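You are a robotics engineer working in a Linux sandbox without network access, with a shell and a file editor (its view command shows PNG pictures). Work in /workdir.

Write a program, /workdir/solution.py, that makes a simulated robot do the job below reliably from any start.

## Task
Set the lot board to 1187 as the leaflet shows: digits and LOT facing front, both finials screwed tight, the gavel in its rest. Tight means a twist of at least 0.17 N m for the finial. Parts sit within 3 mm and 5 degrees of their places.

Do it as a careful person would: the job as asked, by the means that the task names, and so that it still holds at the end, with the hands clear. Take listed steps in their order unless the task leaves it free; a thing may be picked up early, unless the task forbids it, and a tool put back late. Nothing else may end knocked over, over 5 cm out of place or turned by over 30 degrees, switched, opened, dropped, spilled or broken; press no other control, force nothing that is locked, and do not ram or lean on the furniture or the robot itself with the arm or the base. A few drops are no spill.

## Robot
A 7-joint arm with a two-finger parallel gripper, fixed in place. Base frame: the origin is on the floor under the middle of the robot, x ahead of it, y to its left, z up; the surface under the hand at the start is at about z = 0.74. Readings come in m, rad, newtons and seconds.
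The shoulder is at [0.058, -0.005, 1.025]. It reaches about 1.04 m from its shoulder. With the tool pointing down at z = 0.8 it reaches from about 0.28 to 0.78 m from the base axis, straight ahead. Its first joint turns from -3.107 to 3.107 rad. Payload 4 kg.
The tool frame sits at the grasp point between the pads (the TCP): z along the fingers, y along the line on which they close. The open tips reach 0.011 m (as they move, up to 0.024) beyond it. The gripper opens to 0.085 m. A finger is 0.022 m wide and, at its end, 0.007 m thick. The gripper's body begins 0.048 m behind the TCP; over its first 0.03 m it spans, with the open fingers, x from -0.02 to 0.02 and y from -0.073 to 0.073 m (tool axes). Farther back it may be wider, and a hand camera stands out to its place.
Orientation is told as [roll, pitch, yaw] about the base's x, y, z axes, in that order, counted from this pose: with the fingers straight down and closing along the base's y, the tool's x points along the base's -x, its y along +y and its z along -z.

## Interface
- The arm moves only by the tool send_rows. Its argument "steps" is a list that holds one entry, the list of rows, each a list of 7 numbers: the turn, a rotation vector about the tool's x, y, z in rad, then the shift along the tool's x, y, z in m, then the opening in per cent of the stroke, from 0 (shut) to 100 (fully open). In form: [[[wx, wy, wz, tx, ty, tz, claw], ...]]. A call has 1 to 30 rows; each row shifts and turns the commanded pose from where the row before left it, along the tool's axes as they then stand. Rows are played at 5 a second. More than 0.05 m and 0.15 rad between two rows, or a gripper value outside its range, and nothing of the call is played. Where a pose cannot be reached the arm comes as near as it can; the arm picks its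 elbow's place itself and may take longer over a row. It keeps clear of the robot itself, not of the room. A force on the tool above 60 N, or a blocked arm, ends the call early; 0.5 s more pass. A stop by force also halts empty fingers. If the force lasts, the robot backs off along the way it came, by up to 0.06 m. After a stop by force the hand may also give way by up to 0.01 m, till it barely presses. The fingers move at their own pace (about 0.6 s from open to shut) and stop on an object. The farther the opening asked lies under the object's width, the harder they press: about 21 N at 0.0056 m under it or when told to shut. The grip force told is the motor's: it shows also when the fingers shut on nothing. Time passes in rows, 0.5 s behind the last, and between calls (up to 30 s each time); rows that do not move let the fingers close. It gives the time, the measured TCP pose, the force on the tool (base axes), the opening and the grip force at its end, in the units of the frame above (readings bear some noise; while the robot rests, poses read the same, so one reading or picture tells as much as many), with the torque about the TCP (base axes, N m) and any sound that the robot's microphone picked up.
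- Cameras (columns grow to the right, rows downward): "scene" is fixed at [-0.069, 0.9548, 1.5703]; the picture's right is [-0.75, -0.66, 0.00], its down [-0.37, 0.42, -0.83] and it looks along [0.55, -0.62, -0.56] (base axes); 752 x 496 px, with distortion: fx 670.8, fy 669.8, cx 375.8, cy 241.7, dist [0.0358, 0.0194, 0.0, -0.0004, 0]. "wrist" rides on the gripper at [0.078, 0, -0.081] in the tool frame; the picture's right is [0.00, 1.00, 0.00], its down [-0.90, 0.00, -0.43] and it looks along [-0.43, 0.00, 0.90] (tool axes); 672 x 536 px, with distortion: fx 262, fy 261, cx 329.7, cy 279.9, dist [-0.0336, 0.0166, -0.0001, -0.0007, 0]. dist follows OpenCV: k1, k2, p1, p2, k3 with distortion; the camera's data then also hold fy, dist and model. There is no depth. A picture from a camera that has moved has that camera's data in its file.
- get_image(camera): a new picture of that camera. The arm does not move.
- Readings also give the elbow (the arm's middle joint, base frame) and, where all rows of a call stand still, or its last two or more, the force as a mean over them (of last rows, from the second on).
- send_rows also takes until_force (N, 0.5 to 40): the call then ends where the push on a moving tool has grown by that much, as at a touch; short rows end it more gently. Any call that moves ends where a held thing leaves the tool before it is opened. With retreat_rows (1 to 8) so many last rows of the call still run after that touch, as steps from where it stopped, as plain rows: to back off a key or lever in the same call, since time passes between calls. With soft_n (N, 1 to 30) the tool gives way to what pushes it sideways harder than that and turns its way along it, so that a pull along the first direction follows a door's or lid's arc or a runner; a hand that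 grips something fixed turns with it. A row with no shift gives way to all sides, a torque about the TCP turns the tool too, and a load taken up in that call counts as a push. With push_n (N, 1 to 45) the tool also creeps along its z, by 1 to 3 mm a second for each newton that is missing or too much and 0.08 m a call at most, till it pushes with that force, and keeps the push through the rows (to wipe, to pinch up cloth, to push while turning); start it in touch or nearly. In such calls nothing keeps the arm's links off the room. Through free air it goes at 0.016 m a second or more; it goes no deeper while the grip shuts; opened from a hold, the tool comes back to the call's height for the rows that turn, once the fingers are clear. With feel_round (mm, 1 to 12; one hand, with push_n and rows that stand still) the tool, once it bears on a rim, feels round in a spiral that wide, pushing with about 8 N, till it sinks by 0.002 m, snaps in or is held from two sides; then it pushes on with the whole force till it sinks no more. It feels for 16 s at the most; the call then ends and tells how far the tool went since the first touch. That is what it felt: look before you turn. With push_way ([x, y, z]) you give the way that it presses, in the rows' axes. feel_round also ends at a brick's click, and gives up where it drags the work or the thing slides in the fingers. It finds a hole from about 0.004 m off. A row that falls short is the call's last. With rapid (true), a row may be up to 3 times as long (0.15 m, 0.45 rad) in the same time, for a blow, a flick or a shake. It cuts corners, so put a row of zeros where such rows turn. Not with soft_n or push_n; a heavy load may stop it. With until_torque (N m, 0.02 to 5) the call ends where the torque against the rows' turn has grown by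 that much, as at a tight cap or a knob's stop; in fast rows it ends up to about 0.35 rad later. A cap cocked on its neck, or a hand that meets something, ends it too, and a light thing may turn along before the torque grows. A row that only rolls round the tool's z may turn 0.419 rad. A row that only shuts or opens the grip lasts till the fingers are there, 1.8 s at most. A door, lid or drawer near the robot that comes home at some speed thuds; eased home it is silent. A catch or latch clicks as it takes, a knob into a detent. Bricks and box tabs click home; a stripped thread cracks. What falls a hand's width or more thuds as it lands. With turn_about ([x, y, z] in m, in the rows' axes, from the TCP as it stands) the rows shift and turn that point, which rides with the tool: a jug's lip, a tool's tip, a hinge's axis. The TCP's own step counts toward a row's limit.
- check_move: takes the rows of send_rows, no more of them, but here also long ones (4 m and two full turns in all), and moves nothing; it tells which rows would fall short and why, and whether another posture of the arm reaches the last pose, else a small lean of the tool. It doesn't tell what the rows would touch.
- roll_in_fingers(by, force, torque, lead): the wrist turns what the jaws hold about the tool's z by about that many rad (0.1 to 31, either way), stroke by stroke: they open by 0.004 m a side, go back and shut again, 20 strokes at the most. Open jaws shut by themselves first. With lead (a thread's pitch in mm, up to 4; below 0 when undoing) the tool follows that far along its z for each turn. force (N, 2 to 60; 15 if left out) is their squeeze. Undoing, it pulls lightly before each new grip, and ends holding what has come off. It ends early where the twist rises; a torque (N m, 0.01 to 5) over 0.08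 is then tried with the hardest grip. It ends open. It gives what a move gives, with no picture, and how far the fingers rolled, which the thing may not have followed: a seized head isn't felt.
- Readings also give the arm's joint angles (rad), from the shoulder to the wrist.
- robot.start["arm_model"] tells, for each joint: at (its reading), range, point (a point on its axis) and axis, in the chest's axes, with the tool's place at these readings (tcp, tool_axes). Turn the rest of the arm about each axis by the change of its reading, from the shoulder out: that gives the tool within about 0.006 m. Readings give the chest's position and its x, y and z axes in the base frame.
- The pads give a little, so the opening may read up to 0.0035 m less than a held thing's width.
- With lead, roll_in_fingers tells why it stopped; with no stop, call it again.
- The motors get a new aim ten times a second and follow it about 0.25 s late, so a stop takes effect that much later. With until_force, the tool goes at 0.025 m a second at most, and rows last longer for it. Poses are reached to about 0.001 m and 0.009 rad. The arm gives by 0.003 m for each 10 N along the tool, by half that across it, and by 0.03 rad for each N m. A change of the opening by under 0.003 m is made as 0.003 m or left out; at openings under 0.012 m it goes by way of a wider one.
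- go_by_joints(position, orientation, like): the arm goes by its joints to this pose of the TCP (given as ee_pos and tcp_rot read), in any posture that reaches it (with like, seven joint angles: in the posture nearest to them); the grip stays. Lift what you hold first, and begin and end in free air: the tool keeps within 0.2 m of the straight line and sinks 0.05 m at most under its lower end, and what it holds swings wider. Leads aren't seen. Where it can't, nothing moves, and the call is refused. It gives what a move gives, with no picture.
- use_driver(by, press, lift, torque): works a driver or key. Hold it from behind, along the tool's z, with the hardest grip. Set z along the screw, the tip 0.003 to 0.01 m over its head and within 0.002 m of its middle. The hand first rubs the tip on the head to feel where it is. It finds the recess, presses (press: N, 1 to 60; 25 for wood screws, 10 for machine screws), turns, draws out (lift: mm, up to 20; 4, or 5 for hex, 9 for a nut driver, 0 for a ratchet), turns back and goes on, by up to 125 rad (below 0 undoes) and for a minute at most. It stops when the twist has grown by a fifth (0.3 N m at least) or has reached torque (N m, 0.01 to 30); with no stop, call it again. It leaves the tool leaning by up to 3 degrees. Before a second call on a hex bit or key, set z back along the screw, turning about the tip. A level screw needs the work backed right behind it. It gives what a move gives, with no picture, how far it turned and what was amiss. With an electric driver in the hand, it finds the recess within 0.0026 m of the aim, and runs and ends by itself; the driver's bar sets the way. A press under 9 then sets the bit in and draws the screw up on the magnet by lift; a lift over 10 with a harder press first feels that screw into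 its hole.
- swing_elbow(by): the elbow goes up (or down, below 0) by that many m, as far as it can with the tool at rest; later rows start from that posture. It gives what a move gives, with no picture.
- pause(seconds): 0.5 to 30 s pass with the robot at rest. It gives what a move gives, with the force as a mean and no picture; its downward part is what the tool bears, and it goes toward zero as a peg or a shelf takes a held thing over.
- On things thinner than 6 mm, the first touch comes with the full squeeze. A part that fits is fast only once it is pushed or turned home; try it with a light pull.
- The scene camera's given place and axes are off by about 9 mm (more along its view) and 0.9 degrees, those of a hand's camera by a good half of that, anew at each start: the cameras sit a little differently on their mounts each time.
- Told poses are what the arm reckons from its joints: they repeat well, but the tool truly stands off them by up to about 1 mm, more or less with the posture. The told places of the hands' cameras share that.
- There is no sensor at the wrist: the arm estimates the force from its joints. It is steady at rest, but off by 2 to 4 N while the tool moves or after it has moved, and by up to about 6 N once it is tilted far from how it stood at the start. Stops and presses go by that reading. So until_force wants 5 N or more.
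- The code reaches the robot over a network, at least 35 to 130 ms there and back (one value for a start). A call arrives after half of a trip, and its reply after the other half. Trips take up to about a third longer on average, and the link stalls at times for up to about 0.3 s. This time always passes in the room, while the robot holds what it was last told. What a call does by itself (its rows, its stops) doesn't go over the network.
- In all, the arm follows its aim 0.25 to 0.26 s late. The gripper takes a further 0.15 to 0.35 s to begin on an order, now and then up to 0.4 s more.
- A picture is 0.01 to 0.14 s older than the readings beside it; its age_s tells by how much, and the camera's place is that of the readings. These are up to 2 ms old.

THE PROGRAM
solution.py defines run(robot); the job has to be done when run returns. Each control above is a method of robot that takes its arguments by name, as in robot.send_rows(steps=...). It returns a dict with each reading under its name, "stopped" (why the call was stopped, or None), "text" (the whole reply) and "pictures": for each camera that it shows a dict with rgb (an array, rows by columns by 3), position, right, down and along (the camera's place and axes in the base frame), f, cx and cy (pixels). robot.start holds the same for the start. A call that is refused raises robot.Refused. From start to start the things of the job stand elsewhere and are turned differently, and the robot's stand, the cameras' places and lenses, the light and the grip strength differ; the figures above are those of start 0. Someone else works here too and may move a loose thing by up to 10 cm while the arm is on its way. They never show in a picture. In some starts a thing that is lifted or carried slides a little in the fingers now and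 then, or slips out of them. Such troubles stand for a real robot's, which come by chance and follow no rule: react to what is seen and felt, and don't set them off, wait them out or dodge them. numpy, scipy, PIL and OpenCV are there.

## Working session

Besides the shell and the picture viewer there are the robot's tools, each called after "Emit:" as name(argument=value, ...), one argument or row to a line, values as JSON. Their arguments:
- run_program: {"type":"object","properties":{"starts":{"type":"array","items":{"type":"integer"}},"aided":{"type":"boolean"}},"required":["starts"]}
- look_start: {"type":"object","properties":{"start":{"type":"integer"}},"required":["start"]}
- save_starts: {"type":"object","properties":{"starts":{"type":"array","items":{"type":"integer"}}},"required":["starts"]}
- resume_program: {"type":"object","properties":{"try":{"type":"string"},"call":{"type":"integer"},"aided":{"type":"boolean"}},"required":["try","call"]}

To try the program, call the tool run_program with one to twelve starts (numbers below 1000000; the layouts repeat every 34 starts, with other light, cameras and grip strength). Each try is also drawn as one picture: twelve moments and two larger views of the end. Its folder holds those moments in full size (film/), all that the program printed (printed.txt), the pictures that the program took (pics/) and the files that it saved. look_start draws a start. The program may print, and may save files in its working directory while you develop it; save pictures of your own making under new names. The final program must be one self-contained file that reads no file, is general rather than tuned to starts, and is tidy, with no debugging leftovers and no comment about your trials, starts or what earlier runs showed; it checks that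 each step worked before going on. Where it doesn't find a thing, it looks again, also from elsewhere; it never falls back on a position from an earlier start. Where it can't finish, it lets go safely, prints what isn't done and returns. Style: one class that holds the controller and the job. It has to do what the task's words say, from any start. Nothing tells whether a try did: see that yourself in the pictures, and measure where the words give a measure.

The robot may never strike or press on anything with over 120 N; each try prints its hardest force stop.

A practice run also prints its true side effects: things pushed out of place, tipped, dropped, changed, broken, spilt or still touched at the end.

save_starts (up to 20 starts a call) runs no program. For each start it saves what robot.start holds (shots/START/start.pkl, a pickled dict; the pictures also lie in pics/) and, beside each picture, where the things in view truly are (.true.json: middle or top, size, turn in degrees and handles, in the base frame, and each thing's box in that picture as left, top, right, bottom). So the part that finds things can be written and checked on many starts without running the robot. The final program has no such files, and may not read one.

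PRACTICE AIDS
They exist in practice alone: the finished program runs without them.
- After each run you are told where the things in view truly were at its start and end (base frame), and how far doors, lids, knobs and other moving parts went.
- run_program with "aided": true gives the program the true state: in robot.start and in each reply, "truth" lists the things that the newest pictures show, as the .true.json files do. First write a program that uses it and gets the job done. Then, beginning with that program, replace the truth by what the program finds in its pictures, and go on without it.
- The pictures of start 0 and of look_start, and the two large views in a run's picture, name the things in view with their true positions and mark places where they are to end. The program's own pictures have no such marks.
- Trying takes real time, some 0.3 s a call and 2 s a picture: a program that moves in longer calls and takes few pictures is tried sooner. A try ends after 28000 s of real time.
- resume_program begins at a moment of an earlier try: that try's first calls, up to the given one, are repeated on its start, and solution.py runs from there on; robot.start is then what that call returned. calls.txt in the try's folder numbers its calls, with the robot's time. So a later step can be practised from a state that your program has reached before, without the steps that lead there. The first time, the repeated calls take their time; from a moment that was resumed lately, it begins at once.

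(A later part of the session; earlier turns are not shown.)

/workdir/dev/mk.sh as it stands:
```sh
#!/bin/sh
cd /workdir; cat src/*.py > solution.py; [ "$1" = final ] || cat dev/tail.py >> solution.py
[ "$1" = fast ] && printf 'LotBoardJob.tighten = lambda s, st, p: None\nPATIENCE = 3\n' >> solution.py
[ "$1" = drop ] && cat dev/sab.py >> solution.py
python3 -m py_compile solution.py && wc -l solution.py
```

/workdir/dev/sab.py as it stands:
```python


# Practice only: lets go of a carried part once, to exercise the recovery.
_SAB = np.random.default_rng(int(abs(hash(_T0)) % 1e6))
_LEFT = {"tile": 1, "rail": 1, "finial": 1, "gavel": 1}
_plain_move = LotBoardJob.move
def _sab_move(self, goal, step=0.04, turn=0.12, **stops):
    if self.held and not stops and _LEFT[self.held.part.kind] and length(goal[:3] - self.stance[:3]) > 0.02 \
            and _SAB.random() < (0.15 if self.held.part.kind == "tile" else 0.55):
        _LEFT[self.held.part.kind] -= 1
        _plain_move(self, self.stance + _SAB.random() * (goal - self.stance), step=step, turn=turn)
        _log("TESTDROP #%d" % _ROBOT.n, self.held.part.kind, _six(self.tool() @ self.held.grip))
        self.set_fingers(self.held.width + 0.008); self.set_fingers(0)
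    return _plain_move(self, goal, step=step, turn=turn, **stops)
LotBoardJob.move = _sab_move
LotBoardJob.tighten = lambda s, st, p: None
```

```bash
cd /workdir && cat src/e_job.py | head -520
```

```text
# The job.

TWIST, LEAST_TWIST = 0.3, 0.185  # N m
THREAD, PITCH = 0.006, 0.001
WIDE_OPEN = 0.085
LAST_LOOK = 0.055  # How far before a grasp the part is seen for the last time.
HOVER = 0.02  # How far above its guides a held part is lined up.
PATIENCE = 9  # How often a step is begun anew.
HOME = np.array([0.48, 0.1, 1.09, -QUARTER, 0, 0])
HOME_JOINTS = [0.25, 0.3, 0, 1.4, 0, 1.45, 1.35]
SURVEYS = [  # Two tours over the table: distances from the shoulder, and bearings.
    ((0.43, 0.43, 0.6, 0.6, 0.6, 0.6, 0.6, 0.43, 0.43), (0.35, 0.8, 0.85, 0.55, 0.2, -0.15, -0.5, -0.55, -0.1)),
    ((0.43, 0.43, 0.55, 0.61, 0.61, 0.61, 0.61, 0.55, 0.43), (0.15, 0.6, 0.95, 0.7, 0.38, 0.03, -0.3, -0.7, -0.3)),
]
CAMERA_SLACK = np.array([0.004, 0.004, 0.007, 0.008, 0.008, 0.008])
BOARD_SLACK = np.array([0.003, 0.003, 0.0007, 1e-5, 1e-5, 0.01])
SEAT_SLACK = np.array([0.0004, 0.0004, 0.006, 0.01, 0.01, 0.01])
GRIP_CHANGES = [  # The slack, and the slides and tilts to start from: first the likely, then the rare.
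    (np.array([0.0005, 0.001, 0.0008, 0.01, 0.005, 0.01]), (0, 0.003, 0.006, 0.009, 0.012, 0.016), (0,)),
    (np.array([0.003, 0.0003, 0.003, 0.005, 0.1, 0.02]), (0, 0.008), (0, 0.07, -0.07, 0.15, -0.15, 0.3, -0.3)),
]


class Setback(Exception):
    """Something went otherwise than planned, so the job takes stock before it goes on."""


def task(name, kind, seat, entry, engaged, play=4, digit=None):
    """One part's step: its seat on the board, the height over the seat at which it meets its
    guides, the height under which it may be let go, and how far off it may seem at the end (mm)."""
    return Record(name=name, kind=kind, digit=digit, seat=frame(np.array(seat) * MM), entry=entry * MM,
                  engaged=engaged * MM, play=play * MM, done=False, tried=[], rounds=0)


class LotBoardJob:
    """Moves the arm, keeps track of the things on the table and works through the leaflet."""

    def __init__(self, robot):
        self.robot = robot
        self.reading = robot.start
        self.stance = stance_of(self.tool())
        self.opening = WIDE_OPEN
        self.mounts = []  # The hand camera's told place on the tool, from each picture.
        self.fault = np.eye(4)  # The step from there to its true place.
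        self.things = []
        self.last_seen = {}
        self.mat = None
        self.board = None
        self.held = None
        self.caution = 1.0  # The share of its margins that the hand keeps.
        self.steps = [task(f"tile {k + 1} of {NUMBER}", "tile", (ROW, y, 59), 40, 12, digit=digit)
                      for k, (y, digit) in enumerate(zip(SLOTS, NUMBER))]
        self.steps.append(task("header rail", "rail", (ROW, 0, 110), 41, 8))
        self.steps += [task(f"{side} finial", "finial", (ROW, y, 138), 5, 2.2)
                       for side, y in zip(("left", "right"), STUDS)]
        self.steps.append(task("gavel", "gavel", (-28.2, 85, 41.4), 13, 11, play=2.3))

    # Moving.

    def tool(self):
        turn = Rotation.from_euler("xyz", self.reading["tcp_rot"]).as_rotvec()
        return frame(self.reading["ee_pos"], turn) @ DOWN

    def move(self, goal, step=0.04, turn=0.12, **stops):
        """Goes straight to a stance and tells whether it got there."""
        way = between(self.stance, goal, step, turn)
        poses = [pose_of(stance) for stance in way]
        rows = [[*map(float, turn_of(change)), *map(float, change[:3, 3]), self.opening / WIDE_OPEN * 100]
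                for change in (inverse(a) @ b for a, b in zip(poses, poses[1:]))]
        for first in range(0, len(rows), 30):
            self.reading = self.robot.send_rows(steps=[rows[first:first + 30]], **stops)
            self.stance = way[min(first + 30, len(rows))]
            reached = stance_of(self.tool(), self.stance[3])
            off, twisted = length((reached - self.stance).reshape(2, 3))
            if self.reading["stopped"] or off > 0.002 or twisted > 0.015:
                self.stance = reached
            self.check_grip()
            if self.reading["stopped"] or off > 0.008 or twisted > 0.06:
                return False
        return True

    def go(self, pose, **how):
        return self.move(stance_of(pose, self.stance[3]), **how)

    def set_fingers(self, opening):
        if opening != self.opening:
            self.opening = opening
            self.reading = self.robot.send_rows(steps=[[[0, 0, 0, 0, 0, 0, opening / WIDE_OPEN * 100]]])

    def check_grip(self):
        if self.held and self.reading["gripper_width"] < self.held.width - 0.004:
            self.last_seen[self.held.part.kind], self.held = self.tool() @ self.held.grip, None
            raise Setback("the part slipped out of the fingers")

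    def go_home(self):
        """Brings the arm over the table in its usual posture, elbow up."""
        if self.stance[2] < 1.0:
            self.move(self.raised(self.stance, 0.24))
        self.reading = self.robot.go_by_joints(position=HOME[:3].tolist(), orientation=[0, 0, HOME[3]],
                                               like=HOME_JOINTS)
        self.stance = stance_of(self.tool())

    def mind_elbow(self):
        """The elbow wanders sideways as the arm works; this brings it up again."""
        tool = self.tool()
        sideways = np.cross(Z, tool[:3, 3] - WRIST * tool[:3, 2] - SHOULDER)
        if abs((self.reading["elbow"] - SHOULDER) @ sideways) > 0.07 * length(sideways):
            self.reading = self.robot.swing_elbow(by=0.2)

    # Planning moves.

    def others(self, item=None):
        return [other for other in self.things if other is not item]

    def body(self, tool, opening=None):
        """Points on the hand and on what it holds, with the distance that each should keep."""
        points, margin = hand_skin(round(opening or self.reading["gripper_width"], 3))
        if self.held and opening is None:
            extra = carry(self.held.grip, part_skin(self.held.part.kind))
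            points, margin = np.vstack([points, extra]), np.append(margin, np.full(len(extra), 0.004))
        return carry(tool, points), margin * self.caution

    def room(self, tool, opening=None, apart_from=None):
        """What the hand has to spare at a pose, beyond its margins. Walls and other people's work
        begin just past the mat's back and sides."""
        points, margin = self.body(tool, opening)
        gap = clearance(points, self.others(apart_from))
        if self.mat is not None:
            inside = np.column_stack([self.mat[1] - points[:, :2], points[:, 1] - self.mat[0, 1]])
            gap = np.minimum(gap, inside.min(1) + 0.015)
        return (gap - margin).min()

    def raised(self, stance, height):
        """The stance lifted till all is this high over the table, and drawn in or out to stay in reach."""
        stance = stance.copy()
        stance[2] += max(0, TABLE + height - self.body(pose_of(stance))[0][:, 2].min())
        for _ in range(30):
            arm = posture(pose_of(stance))
            stance[:2] *= 0.985 if arm.stretch > 0.722 else 1.02 if arm.lean < 0.18 else 1
        return stance

    def routes(self, goal):
        """The usual ways to a stance: straight, over the top, and round by the front."""
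        start = self.stance
        if length(goal[:2] - start[:2]) < 0.05 and length(goal[3:] - start[3:]) < 0.3:
            yield [start, goal]
        for height in (0.06, 0.09, 0.12, 0.15, 0.19, 0.24, 0.3):
            yield [start, self.raised(start, height), self.raised(goal, height), goal]
        for height in (0.19, 0.3):
            first, last = self.raised(start, height), self.raised(goal, height)
            front = [np.r_[0.47, stance[1] * 0.6, stance[2], stance[3], 0, 0] for stance in (first, last)]
            yield [start, first, *(self.raised(stance, height) for stance in front), last, goal]

    def route_to(self, pose):
        """A way to a pose that is in reach and clear of all known things."""
        def is_clear(stance):
            tool = pose_of(stance)
            needed = min(0.012, *(spare + 0.12 * length(place - stance[:2]) for place, spare in ends))
            return in_reach(tool, -0.005) and self.room(tool) >= needed

        goal = stance_of(pose)
        ends = [(end[:2, 3], min(self.room(end), 0.004) - 0.002) for end in (pose_of(self.stance), pose)]
        for route in self.routes(goal):
            if all(is_open(*leg, is_clear) for leg in zip(route, route[1:])):
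                return route
        lifted = [clear_part(end, self.raised(end, 0.1), is_clear)[-1] for end in (self.stance, goal)]
        route = detour(*lifted, is_clear)
        if not route:
            raise Setback("there is no clear way for the hand")
        return [*route, goal]

    def travel(self, pose):
        self.mind_elbow()
        for stance in self.route_to(pose):
            if not np.allclose(stance, self.stance, 0, 1e-4) and not self.move(stance, 0.03 if self.held else 0.04):
                raise Setback("the arm was stopped on its way")

    # Looking.

    def look(self):
        picture = self.robot.get_image(camera="wrist")["pictures"]["wrist"]
        mount = inverse(self.tool()) @ camera_pose(picture)
        self.mounts.append([*mount[:3, 3], *turn_of(mount)])
        mount = frame(*np.median(self.mounts, 0).reshape(2, 3))
        return make_view(picture, mount, self.fault, self.reading["gripper_width"])

    def viewpoint(self, target, way, yaws, distances):
        """A pose from which the camera, lying that way from the target, has it in plain view."""
        mount = frame(*np.median(self.mounts, 0).reshape(2, 3))
        outward = np.cross(target * (1, 1, 0), Z)[:2] / length(target[:2])
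        for distance, lean, yaw in itertools.product(distances, (0, 0.3, 0.55), yaws):
            tool = pose_of(np.r_[0, 0, 0, yaw, lean * outward])
            tool[:3, 3] = target + distance * way - carry(tool, mount[:3, 3])
            across, down, _ = (seen := carry(inverse(tool @ mount), target)) / seen[2]
            if abs(across) < 0.75 and -0.75 < down < 0.02 and in_reach(tool, 0.004) and self.room(tool) > 0.012:
                return tool
        return None

    def look_around(self, part, count):
        """Pictures of a part from close by and from different sides, its front first."""
        target, views, used = part.pose[:3, 3], [], []
        front = np.arctan2(-part.pose[1, 0], -part.pose[0, 0]) if part.kind in ("tile", "rail") else np.pi
        for slope, bearing in itertools.product((0.55, 0.3, 0.1), front + np.array([0, 3.1, 1, -1, 2, -2])):
            way = direction(slope, bearing)
            line = target + np.outer(np.arange(0.03, 0.2, 0.004), way)
            if len(views) < count and all(way @ other < 0.94 for other in used) \
                    and clearance(line, self.others(part)).min() > 0.008:
                tool = self.viewpoint(target, way, (-1.57, -0.9, -2.3), (0.2, 0.25, 0.31))
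                if tool is not None:
                    self.travel(tool)
                    views.append(self.look())
                    used.append(way)
        return views

    def survey(self, round_):
        """Pictures of the whole table; each round takes them from other places."""
        views = []
        sides = (-0.29, 0.46) if self.mat is None else self.mat[:, 1] + (0.15, -0.15)
        for radius, bearing in zip(*SURVEYS[round_ % 2]):
            place = SHOULDER + radius * direction(QUARTER, bearing) + Z * 0.06
            place[1] = np.clip(place[1], *sides)
            self.travel(pose_of(np.r_[place, bearing - QUARTER * (1 + round_ % 3 / 2), 0, 0]))
            views.append(self.look())
        return views

    def calibrate(self, views):
        """Finds the camera's true place on the hand from pictures of the board."""
        middle = carry(self.board.pose, (0.01, 0, 0.04))
        self.fault = self.fault @ fit(self.board, views, [], ON_TABLE, 12, camera_slack=CAMERA_SLACK)
        self.things += search("leaflet", views, self.mat, self.things)
        for yaw in (-0.45, -1.57, -2.6, -3.7, -4.7):
            way = np.array([-0.2 * np.cos(yaw) - 0.1, -0.2 * np.sin(yaw), 1])
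            tool = self.viewpoint(middle, way / length(way), (yaw,), (0.27, 0.32))
            if tool is not None:
                self.travel(tool)
                views.append(self.look())
        others = self.others(self.board)
        self.fault = self.fault @ fit(self.board, views, others, ON_TABLE, 5, camera_slack=CAMERA_SLACK)

    def refit_board(self, views, others):
        trust, pose = best_fit("board", [self.board.pose], views, others, BOARD_SLACK, 5)
        if trust < 0.3:
            raise Setback("the board is not where it was")
        self.place_board(pose)

    def over_seat(self, seat, height, shares):
        """The poses of a part at some shares of a height over its seat."""
        return [shifted(self.board.pose @ seat, Z * height * share) for share in shares]

    def place_board(self, pose):
        self.board.pose = pose
        for item in self.things:
            if item.seat is not None:
                item.pose = pose @ item.seat

    def forget(self, item):
        """Strikes a thing from the known ones, with the piece of holder that it stood in."""
        self.last_seen[item.kind] = item.pose
        self.things = [other for other in self.things if length(other.pose[:3, 3] - item.pose[:3, 3]) > 0.005]

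    def take_stock(self, round_):
        """Surveys the table, forgets what is no longer there and searches for what is missing."""
        self.set_fingers(WIDE_OPEN)
        views = self.survey(round_)
        if self.mat is None:
            self.mat = find_mat(views)
            if self.mat is None:
                raise Setback("the mat is not to be seen")
        for item in [item for item in self.things if item.kind in STOCK and item.seat is None]:
            trust, pose = best_fit(item.kind, [item.pose], views, self.others(item), ON_TABLE, 4)
            if trust < 0.35:
                self.forget(item)
            elif item is self.board:
                self.place_board(pose)
        if not any(item is self.board for item in self.things):
            found = search("board", views, self.mat, [item for item in self.things if item.kind == "leaflet"])
            if not found:
                raise Setback("the board is not to be seen")
            first_time, self.board = self.board is None, found[0]
            self.things.append(self.board)
            self.place_board(self.board.pose)
            if first_time:
                self.calibrate(views)
        step = next(step for step in self.steps if not step.done)
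        for kind in STOCK:
            hints = self.over_seat(step.seat, step.entry, (0, 0.4, 0.8)) if kind == step.kind else []
            hints += [self.last_seen.pop(kind)] if kind in self.last_seen else []
            found = search(kind, views, self.mat, self.things, hints)
            self.things += found
            for item in found:
                self.read(item, views)

    def read(self, part, views):
        if part.kind == "tile":
            read_tile(part, views, self.others(part))
        elif part.kind == "rail":
            read_rail(part, views, self.others(part))

    def study(self, part):
        """Makes sure from close by how a part lies and which way it faces."""
        views, others = self.look_around(part, 2), self.others(part)
        trust, pose = refit(part.kind, part.pose, views, others)
        if views and trust < 0.65:
            views = self.look_around(part, 4)
            fits = [refit(part.kind, start, views, others) for start in (pose, *search_near(part, views, others))]
            trust, pose = max(fits, key=lambda result: result[0])
        if trust < 0.35:
            self.forget(part)
            raise Setback(f"the {part.kind} is not where it was")
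        part.pose, part.views = pose, views
        self.read(part, views)

    def fits(self, part, step):
        """Whether a part is known to be right for a step, and which way it faces."""
        return part.digit == step.digit and (part.kind != "rail" or part.clarity > 0.2)

    def choose(self, step):
        """The part for a step, seen afresh. That may be one that has fallen on its face."""
        seat = (self.board.pose @ step.seat)[:3, 3]
        loose = [item for item in self.things if item.kind == step.kind and item.seat is None]
        loose.sort(key=lambda item: (item.digit != step.digit, item.clarity * (item.digit != step.digit),
                                     length(item.pose[:3, 3] - seat) > 0.02, length(item.pose[:2, 3])))
        for part in loose:
            self.study(part)
            if self.fits(part, step) or part.digit is None and not holder_under(part.kind, part.pose):
                return part
        raise Setback(f"the {step.name} is not to be seen")

    def is_home(self, part, step):
        """Whether a part sits in a step's seat; a finial need only be on its stud."""
        for pose in likenesses(part.kind, part.pose):
            off = inverse(self.board.pose @ step.seat) @ pose
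            if part.kind == "finial":
                return length(off[:2, 3]) < 0.005 and off[2, 3] < 0.005
            if length(off[:3, 3]) < step.play and length(turn_of(off)) < 0.06:
                return True
        return False

    # Planning grasps.

    def can_work(self, tool, width, gap, part):
        """Whether the hand can come to a pose, close there, and leave again."""
        return all(in_reach(pose, 0.003) for pose in (tool, backed(tool, LAST_LOOK), shifted(tool, Z * 0.04))) \
            and all(self.room(pose, opening, part) >= 0 for pose, opening in (
                (tool, width), (tool, width + gap), (backed(tool, 0.025), width + gap),
                (backed(tool, LAST_LOOK), width + gap), (shifted(tool, Z * 0.03), width)))

    def free_spots(self, part):
        """Places on the table in front of the robot that lie well apart, the roomiest first."""
        spots = grid((0.38, -0.34), (0.63, 0.4), 0.03).reshape(-1, 2)
        spots = spots[on_mat(self.mat, spots, spots, 0.08)]
        taken = np.vstack([carry(item.pose, part_skin(item.kind)[::7])[:, :2] for item in self.others(part)])
        space = np.array([length(taken - spot).min() for spot in spots])
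        chosen = []
        for spot in spots[np.argsort(0.15 * length(spots - (0.46, 0)) - space.clip(None, 0.13))]:
            if len(chosen) < 12 and all(length(spot - other) > 0.055 for other in chosen):
                chosen.append(spot)
        return chosen

    def find_rest(self, part, turn, way):
        """A pose at which the part, turned like this and held this way, can be put down and is
        easily taken again."""
        def is_free(pose):
            shadow = carry(pose, part_skin(part.kind)) * (1, 1, 0) + Z * (TABLE + 0.022)
            return (on_mat(self.mat, shadow[:, :2], shadow[:, :2], 0.03).all()
                    and clearance(shadow, self.others(part)).min() > 0.02
                    and self.can_work(pose @ way.tool, way.width, 0.01, part))

        def outlook(pose):
            return next((plan.way.cost for plan in self.holds(part, pose, [0.018])), 20)

        rest = resting(part.kind, turn)
        points, margin = self.body(rest @ way.tool, way.width + 0.01)
        if (rest @ way.tool)[2, 2] > -0.5 or (clearance(points, []) < margin).any():
            return None
        options = [Record(pose=pose, cost=0.25 * rank + awkwardness(pose @ way.tool))
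                   for rank, spot in enumerate(self.free_spots(part))
                   for pose in (frame((*spot, 0), Z * k * np.pi / 6) @ rest for k in range(12))]
        best, least = None, np.inf
        for option in sorted(options, key=lambda option: option.cost):
            if option.cost < least - 0.5 and is_free(option.pose):
                cost = option.cost + outlook(option.pose)
                if cost < least:
                    best, least = option.pose, cost
        return best

    def holds(self, part, pose, gaps, tried=(), ways=GRASPS):
        """The ways to take the part at this pose, each with the gap to leave between it and the
        open fingers; the easiest and least tried first."""
        options = [(way, like) for way in ways[part.kind] for like in likenesses(part.kind, pose)
                   if (like @ way.tool)[2, 2] < -0.45]
        options.sort(key=lambda option: option[0].cost + awkwardness(option[1] @ option[0].tool)
                     + 0.4 * sum(way is option[0] for way in tried))
        return (Record(way=way, pose=like, gap=gap, seat=None, rest=None) for gap in gaps for way, like in options
                if way.width + gap <= WIDE_OPEN and self.can_work(like @ way.tool, way.width, gap, part))

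    def plan_to_seat(self, part, step, gaps):
        """A way to take the part by which it can be put into its seat."""
        seats = [seat for seat in self.holds(part, self.board.pose @ step.seat, [0.01])
                 if (seat.pose @ seat.way.tool)[2, 2] < -0.82
                 and in_reach(shifted(seat.pose @ seat.way.tool, Z * (step.entry + 0.004 + HOVER)))]
        for plan in self.holds(part, part.pose, gaps, step.tried):
            for seat in seats:
                if seat.way is plan.way and self.fits(part, step):
                    plan.seat = inverse(self.board.pose) @ seat.pose
                    return plan
        return None

    def plan_to_rest(self, part, step, gaps, ways=GRASPS):
        """A way to take the part and a place on the table where it can then be taken better."""
        plans = list(itertools.islice(self.holds(part, part.pose, gaps, step.tried, ways), 60))
        upright, halfway = STAGES[part.kind]
        tries = [(plan, turn) for turns in (*zip(upright), halfway) for plan in plans for turn in turns]
        tries += [(plan, attitude(plan.pose, squared)) for squared in (True, False) for plan in plans]
        for plan, turn in tries:
            plan.rest = self.find_rest(part, turn, plan.way)
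            if plan.rest is not None:
                return plan
        return None

    def plan(self, part, step):
        """Wide margins round the hand come before narrow ones, unless they have been tried."""
        wide, narrow = (0.018, 0.01), (0.01, 0.007)
        to_seat, to_rest = self.plan_to_seat, self.plan_to_rest
        out_of_corner = functools.partial(to_rest, ways=ODD_GRASPS)
        second_best = [(to_rest, wide, 1.0), (to_seat, narrow, 0.5)][::-1 if step.tried else 1]
        last_resorts = [(to_rest, narrow, 0.5), *((out_of_corner, narrow, caution) for caution in (1.0, 0.5, 0.2))]
        for planner, gaps, caution in [(to_seat, wide, 1.0), *second_best, *last_resorts]:
            self.caution = caution
            plan = planner(part, step, gaps)
            if plan:
                return plan
        raise Setback(f"there is no way to take the {step.name}")

    # Handling parts.

    def pick(self, part, plan):
        """Grips a part, after a last look at it from just before the grasp."""
        way, part.pose = plan.way, plan.pose
        self.set_fingers(way.width + plan.gap)
        self.travel(backed(part.pose @ way.tool, LAST_LOOK))
        view, others = self.look(), self.others(part)
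        trust, pose = best_fit(part.kind, [part.pose], [view], others, ON_TABLE * 0.3, 10)
        if trust < 0.35 or length(pose[:3, 3] - part.pose[:3, 3]) > 0.006:
            self.forget(part)
            raise Setback(f"the {part.kind} has moved")
        part.pose = best_fit(part.kind, [part.pose], [view, *part.views], others, ON_TABLE * 0.3, 3)[1]
        tool = part.pose @ way.tool
        self.go(backed(tool, 0.035))
        if not self.go(tool, step=0.004, until_force=9):
            self.go(backed(tool, LAST_LOOK), step=0.01)
            raise Setback(f"the fingers met something beside the {part.kind}")
        self.set_fingers(0)
        self.things = self.others(part)
        if abs(self.reading["gripper_width"] - way.width) > 0.004:
            self.let_go(way.width + plan.gap)
            raise Setback(f"the fingers missed the {part.kind}")
        self.held = Record(part=part, width=way.width, grip=inverse(way.tool), taken=inverse(self.tool()) @ part.pose)

    def lift(self, gap):
        start, held = pose_of(self.stance), self.held
        if not self.go(shifted(start, Z * 0.04), step=0.005, until_force=20):
            self.go(start, step=0.005, until_force=30)
            self.let_go(held.width + gap)
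            raise Setback(f"the {held.part.kind} is stuck")

    def measure_grip(self, view):
        """Finds how the part sits in the fingers: it may have slid or swung since it was taken."""
        tool, part = view.hand.pose, self.held.part
        across = np.cross(tool[:3, 1], Z) / length(np.cross(tool[:3, 1], Z))
        axes, results = np.column_stack([across, tool[:3, 1], np.cross(across, tool[:3, 1])]), []
        for slack, slides, tilts in GRIP_CHANGES:
            for slide, tilt in itertools.product(slides, tilts):
                trial = thing(part.kind, shifted(tool @ frame(turn=Y * tilt) @ self.held.taken, -Z * slide))
                fit(trial, [view], self.things, slack, 8, axes)
                results.append((belief(trial, [view], self.things) - 6 * slide - 40 * slack[0], trial.pose))
            trust, pose = max(results, key=lambda result: result[0])
            if trust > 0.45:
                break
        if trust < 0.2:
            raise Setback(f"the {part.kind} can't be made out in the fingers")
        part.pose, self.held.grip = pose, inverse(tool) @ pose

    def let_go(self, opening):
        """Opens the fingers and draws them back along their length."""
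        self.held = None
        self.set_fingers(opening)
        self.go(backed(pose_of(self.stance), LAST_LOOK), step=0.01)

    def put_down(self, rest):
        """Sets the held part on the table, at this pose."""
        part, width = self.held.part, self.held.width
        self.travel(shifted(rest, Z * 0.035) @ inverse(self.held.grip))
        try:
            self.measure_grip(self.look())
        except Setback as setback:
            print(f"Putting it down by touch: {setback}.")
        tool = rest @ inverse(self.held.grip)
        self.go(shifted(tool, Z * 0.012), step=0.01, until_force=9)
        self.go(shifted(tool, -Z * 0.0005), step=0.0015, until_force=6)
        self.let_go(width + 0.012)
        part.pose = rest
        self.things.append(part)

    def line_up(self, step, seat):
        """Brings the held part right over its seat, a little above its guides."""
        part = self.held.part
        for _ in range(3):
            view = self.look()
            self.measure_grip(view)
            self.refit_board([view], [part, *self.others(self.board)])
            aim = shifted(self.board.pose @ seat, Z * (step.entry + 0.004)) @ inverse(self.held.grip)
            if self.room(aim, self.held.width) < -0.004:
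                raise Setback(f"the {step.name} sits askew in the fingers")
            if length(turn_of(inverse(aim) @ view.hand.pose)) < 0.04:
                break
            self.go(shifted(aim, Z * HOVER), step=0.008, turn=0.05, until_force=9)
        for height in (0.004, 0):
```

```bash
cd /workdir && cat src/e_job.py | sed -n 520,700p
```

```text
        for height in (0.004, 0):
            error = stance_of(shifted(aim, Z * height), self.stance[3]) - stance_of(self.tool(), self.stance[3])
            self.move(self.stance + error, step=0.006, turn=0.05, until_force=9)

    def off_seat(self, seat):
        """The held part's pose as seen from a seat."""
        return inverse(self.board.pose @ seat) @ self.tool() @ self.held.grip

    def is_in(self, step, seat):
        return self.off_seat(seat)[2, 3] < step.engaged

    def is_caught(self, step, seat):
        """Whether the part that has just been gripped hangs at the top of its guides."""
        off = self.off_seat(seat)
        return length(off[:2, 3]) < 0.005 and step.engaged < off[2, 3] < step.entry and length(turn_of(off)) < 0.15

    def feel_in(self, step, seat):
        """Lets the held part, which bears on a rim, feel round for the way in; tells whether it found it."""
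        for _ in range(3):
            self.reading = self.robot.send_rows(steps=[[[0] * 7] * 3], push_n=7, feel_round=3,
                                                push_way=(-self.tool()[2, :3]).tolist())
            self.stance = stance_of(self.tool(), self.stance[3])
            self.check_grip()
            if self.is_in(step, seat):
                return True
        return False

    def insert(self, step, seat):
        """Lowers the held part into its seat."""
        self.travel(shifted(self.board.pose @ seat, Z * (step.entry + 0.004 + HOVER)) @ inverse(self.held.grip))
        for _ in range(3):
            self.line_up(step, seat)
            top = self.stance[2] + HOVER
            down = self.stance - np.r_[Z * (step.entry + 0.004), 0, 0, 0]
            smooth = self.move(down, step=0.001 if step.entry < 0.02 else 0.002, until_force=8)
            if smooth and self.is_in(step, seat) or self.feel_in(step, seat):
                return
            self.move(np.r_[self.stance[:2], top, self.stance[3:]], step=0.005)
        raise Setback(f"the {step.name} won't go in")

    def inspect(self, step, part, seat):
        """Looks at a part that should be in its seat, and from more sides if it seems not to be."""
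        views = [self.look()]
        self.things.append(part)
        part.pose = self.board.pose @ seat
        self.refit_board(views, self.others(self.board))
        slack = ANY_WAY / 2 if part.kind == "gavel" else SEAT_SLACK
        for more in {"gavel": (2,), "rail": (1, 2)}.get(part.kind, (0, 2)):
            views += self.look_around(part, more)
            starts = self.over_seat(seat, step.entry, (0, 0.25, 0.5))
            trust, part.pose = best_fit(part.kind, starts, views, self.others(part), slack, 6)
            if part.kind == "rail":
                read_rail(part, views, self.others(part))
            if trust > 0.3 and self.is_home(part, step):
                return
        self.forget(part)
        raise Setback(f"the {step.name} is not in its seat")

    def tighten(self, step, part):
        """Screws a finial down from where it sits on its stud."""
        def height():
            return part.pose[2, 3] - (self.board.pose @ seat)[2, 3]

        way, seat = GRASPS["finial"][0], shifted(step.seat, -Z * THREAD)
        left = np.clip(height(), 0, THREAD)
        tool = shifted(self.board.pose @ seat, Z * left) @ way.tool
        self.set_fingers(way.width + 0.012)
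        self.travel(backed(tool, 0.035))
        if not self.go(tool, step=0.004, until_force=9):
            self.go(backed(tool, LAST_LOOK), step=0.01)
            raise Setback(f"the fingers met something beside the {step.name}")
        tight = self.screw(2 * np.pi * (left / PITCH + 0.7))
        self.let_go(way.width + 0.016)
        self.travel(backed(tool, LAST_LOOK))
        self.things = self.others(part)
        self.inspect(step, part, seat)
        if not tight or height() > THREAD / 2:
            raise Setback(f"the {step.name} is not tight")

    def screw(self, angle):
        """Runs a finial down with a light grip and pulls it tight; tells whether it took the twist.
        Fingers too weak for the full twist slip round it, and then it has to bear the least one."""
        for _ in range(6):
            if angle > 1:
                self.roll(min(angle, 20), 15, LEAST_TWIST)
                angle = 0 if self.reading["stopped"] else angle - self.reading["fingers rolled"]
        return self.roll(4, 60, TWIST) or self.roll(1, 60, LEAST_TWIST)

    def roll(self, angle, grip, twist):
        self.reading = self.robot.roll_in_fingers(by=float(angle), force=grip, torque=twist, lead=PITCH / MM)
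        self.stance, self.opening = stance_of(self.tool()), self.reading["gripper_width"]
        return "torque asked for" in self.reading["text"]

    def bring(self, step):
        """Gets a step's part into its seat, by way of the table if it must be taken anew."""
        for _ in range(5):
            part = self.choose(step)
            if self.fits(part, step) and self.is_home(part, step):
                return part
            plan = self.plan(part, step)
            step.tried.append(plan.way)
            self.pick(part, plan)
            if plan.seat is None:
                self.lift(plan.gap)
                self.put_down(plan.rest)
                continue
            if not (self.is_caught(step, plan.seat) and self.feel_in(step, plan.seat)):
                self.lift(plan.gap)
                self.insert(step, plan.seat)
            self.let_go(self.held.width + 0.012)
            self.inspect(step, part, plan.seat)
            return part
        raise Setback(f"the {step.name} can't be taken the right way")

    def carry_out(self, step):
        part = self.bring(step)
        if step.kind == "finial":
            self.tighten(step, part)
        part.seat, step.done = inverse(self.board.pose) @ part.pose, True

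    def free_hand(self):
        """Puts down what the hand still holds: upright if it can, else as it hangs, and if there
        is no way to a free place, on what is right under it."""
        if self.held:
            part, way = self.held.part, Record(tool=inverse(self.held.grip), width=self.held.width)
            for turn in (*STAGES[part.kind][0], attitude(self.tool() @ self.held.grip)):
                rest = self.find_rest(part, turn, way)
                if rest is not None and (self.attempt(self.put_down, rest) or not self.held):
                    return
            self.move(self.stance - np.r_[Z * 0.4, 0, 0, 0], step=0.005, until_force=6)
            self.let_go(self.held.width + 0.012)

    def attempt(self, action, *arguments):
        """Runs an action and tells whether it went through."""
        try:
            action(*arguments)
        except (Setback, self.robot.Refused) as setback:
            print(f"Setback: {setback}.")
            return False
        return True

    def work(self, round_):
        """Takes stock and goes on with the steps that are left."""
        self.free_hand()
        if round_ % 3 == 0:
            self.go_home()
        self.take_stock(round_)
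        for step in self.steps:
            if not step.done:
                self.carry_out(step)
                print(f"Done: {step.name}.")

    def run(self):
        for round_ in itertools.count():
            step = next((step for step in self.steps if not step.done), None)
            if step is None or step.rounds >= PATIENCE:
                break
            step.rounds += 1
            self.attempt(self.work, round_)
        self.attempt(self.free_hand)
        self.attempt(self.go_home)
        for step in self.steps:
            if not step.done:
                print(f"Not done: {step.name}.")


def run(robot):
    LotBoardJob(robot).run()
```

```bash
cd /workdir && dev/mk.sh
```

```text
1720 solution.py
```

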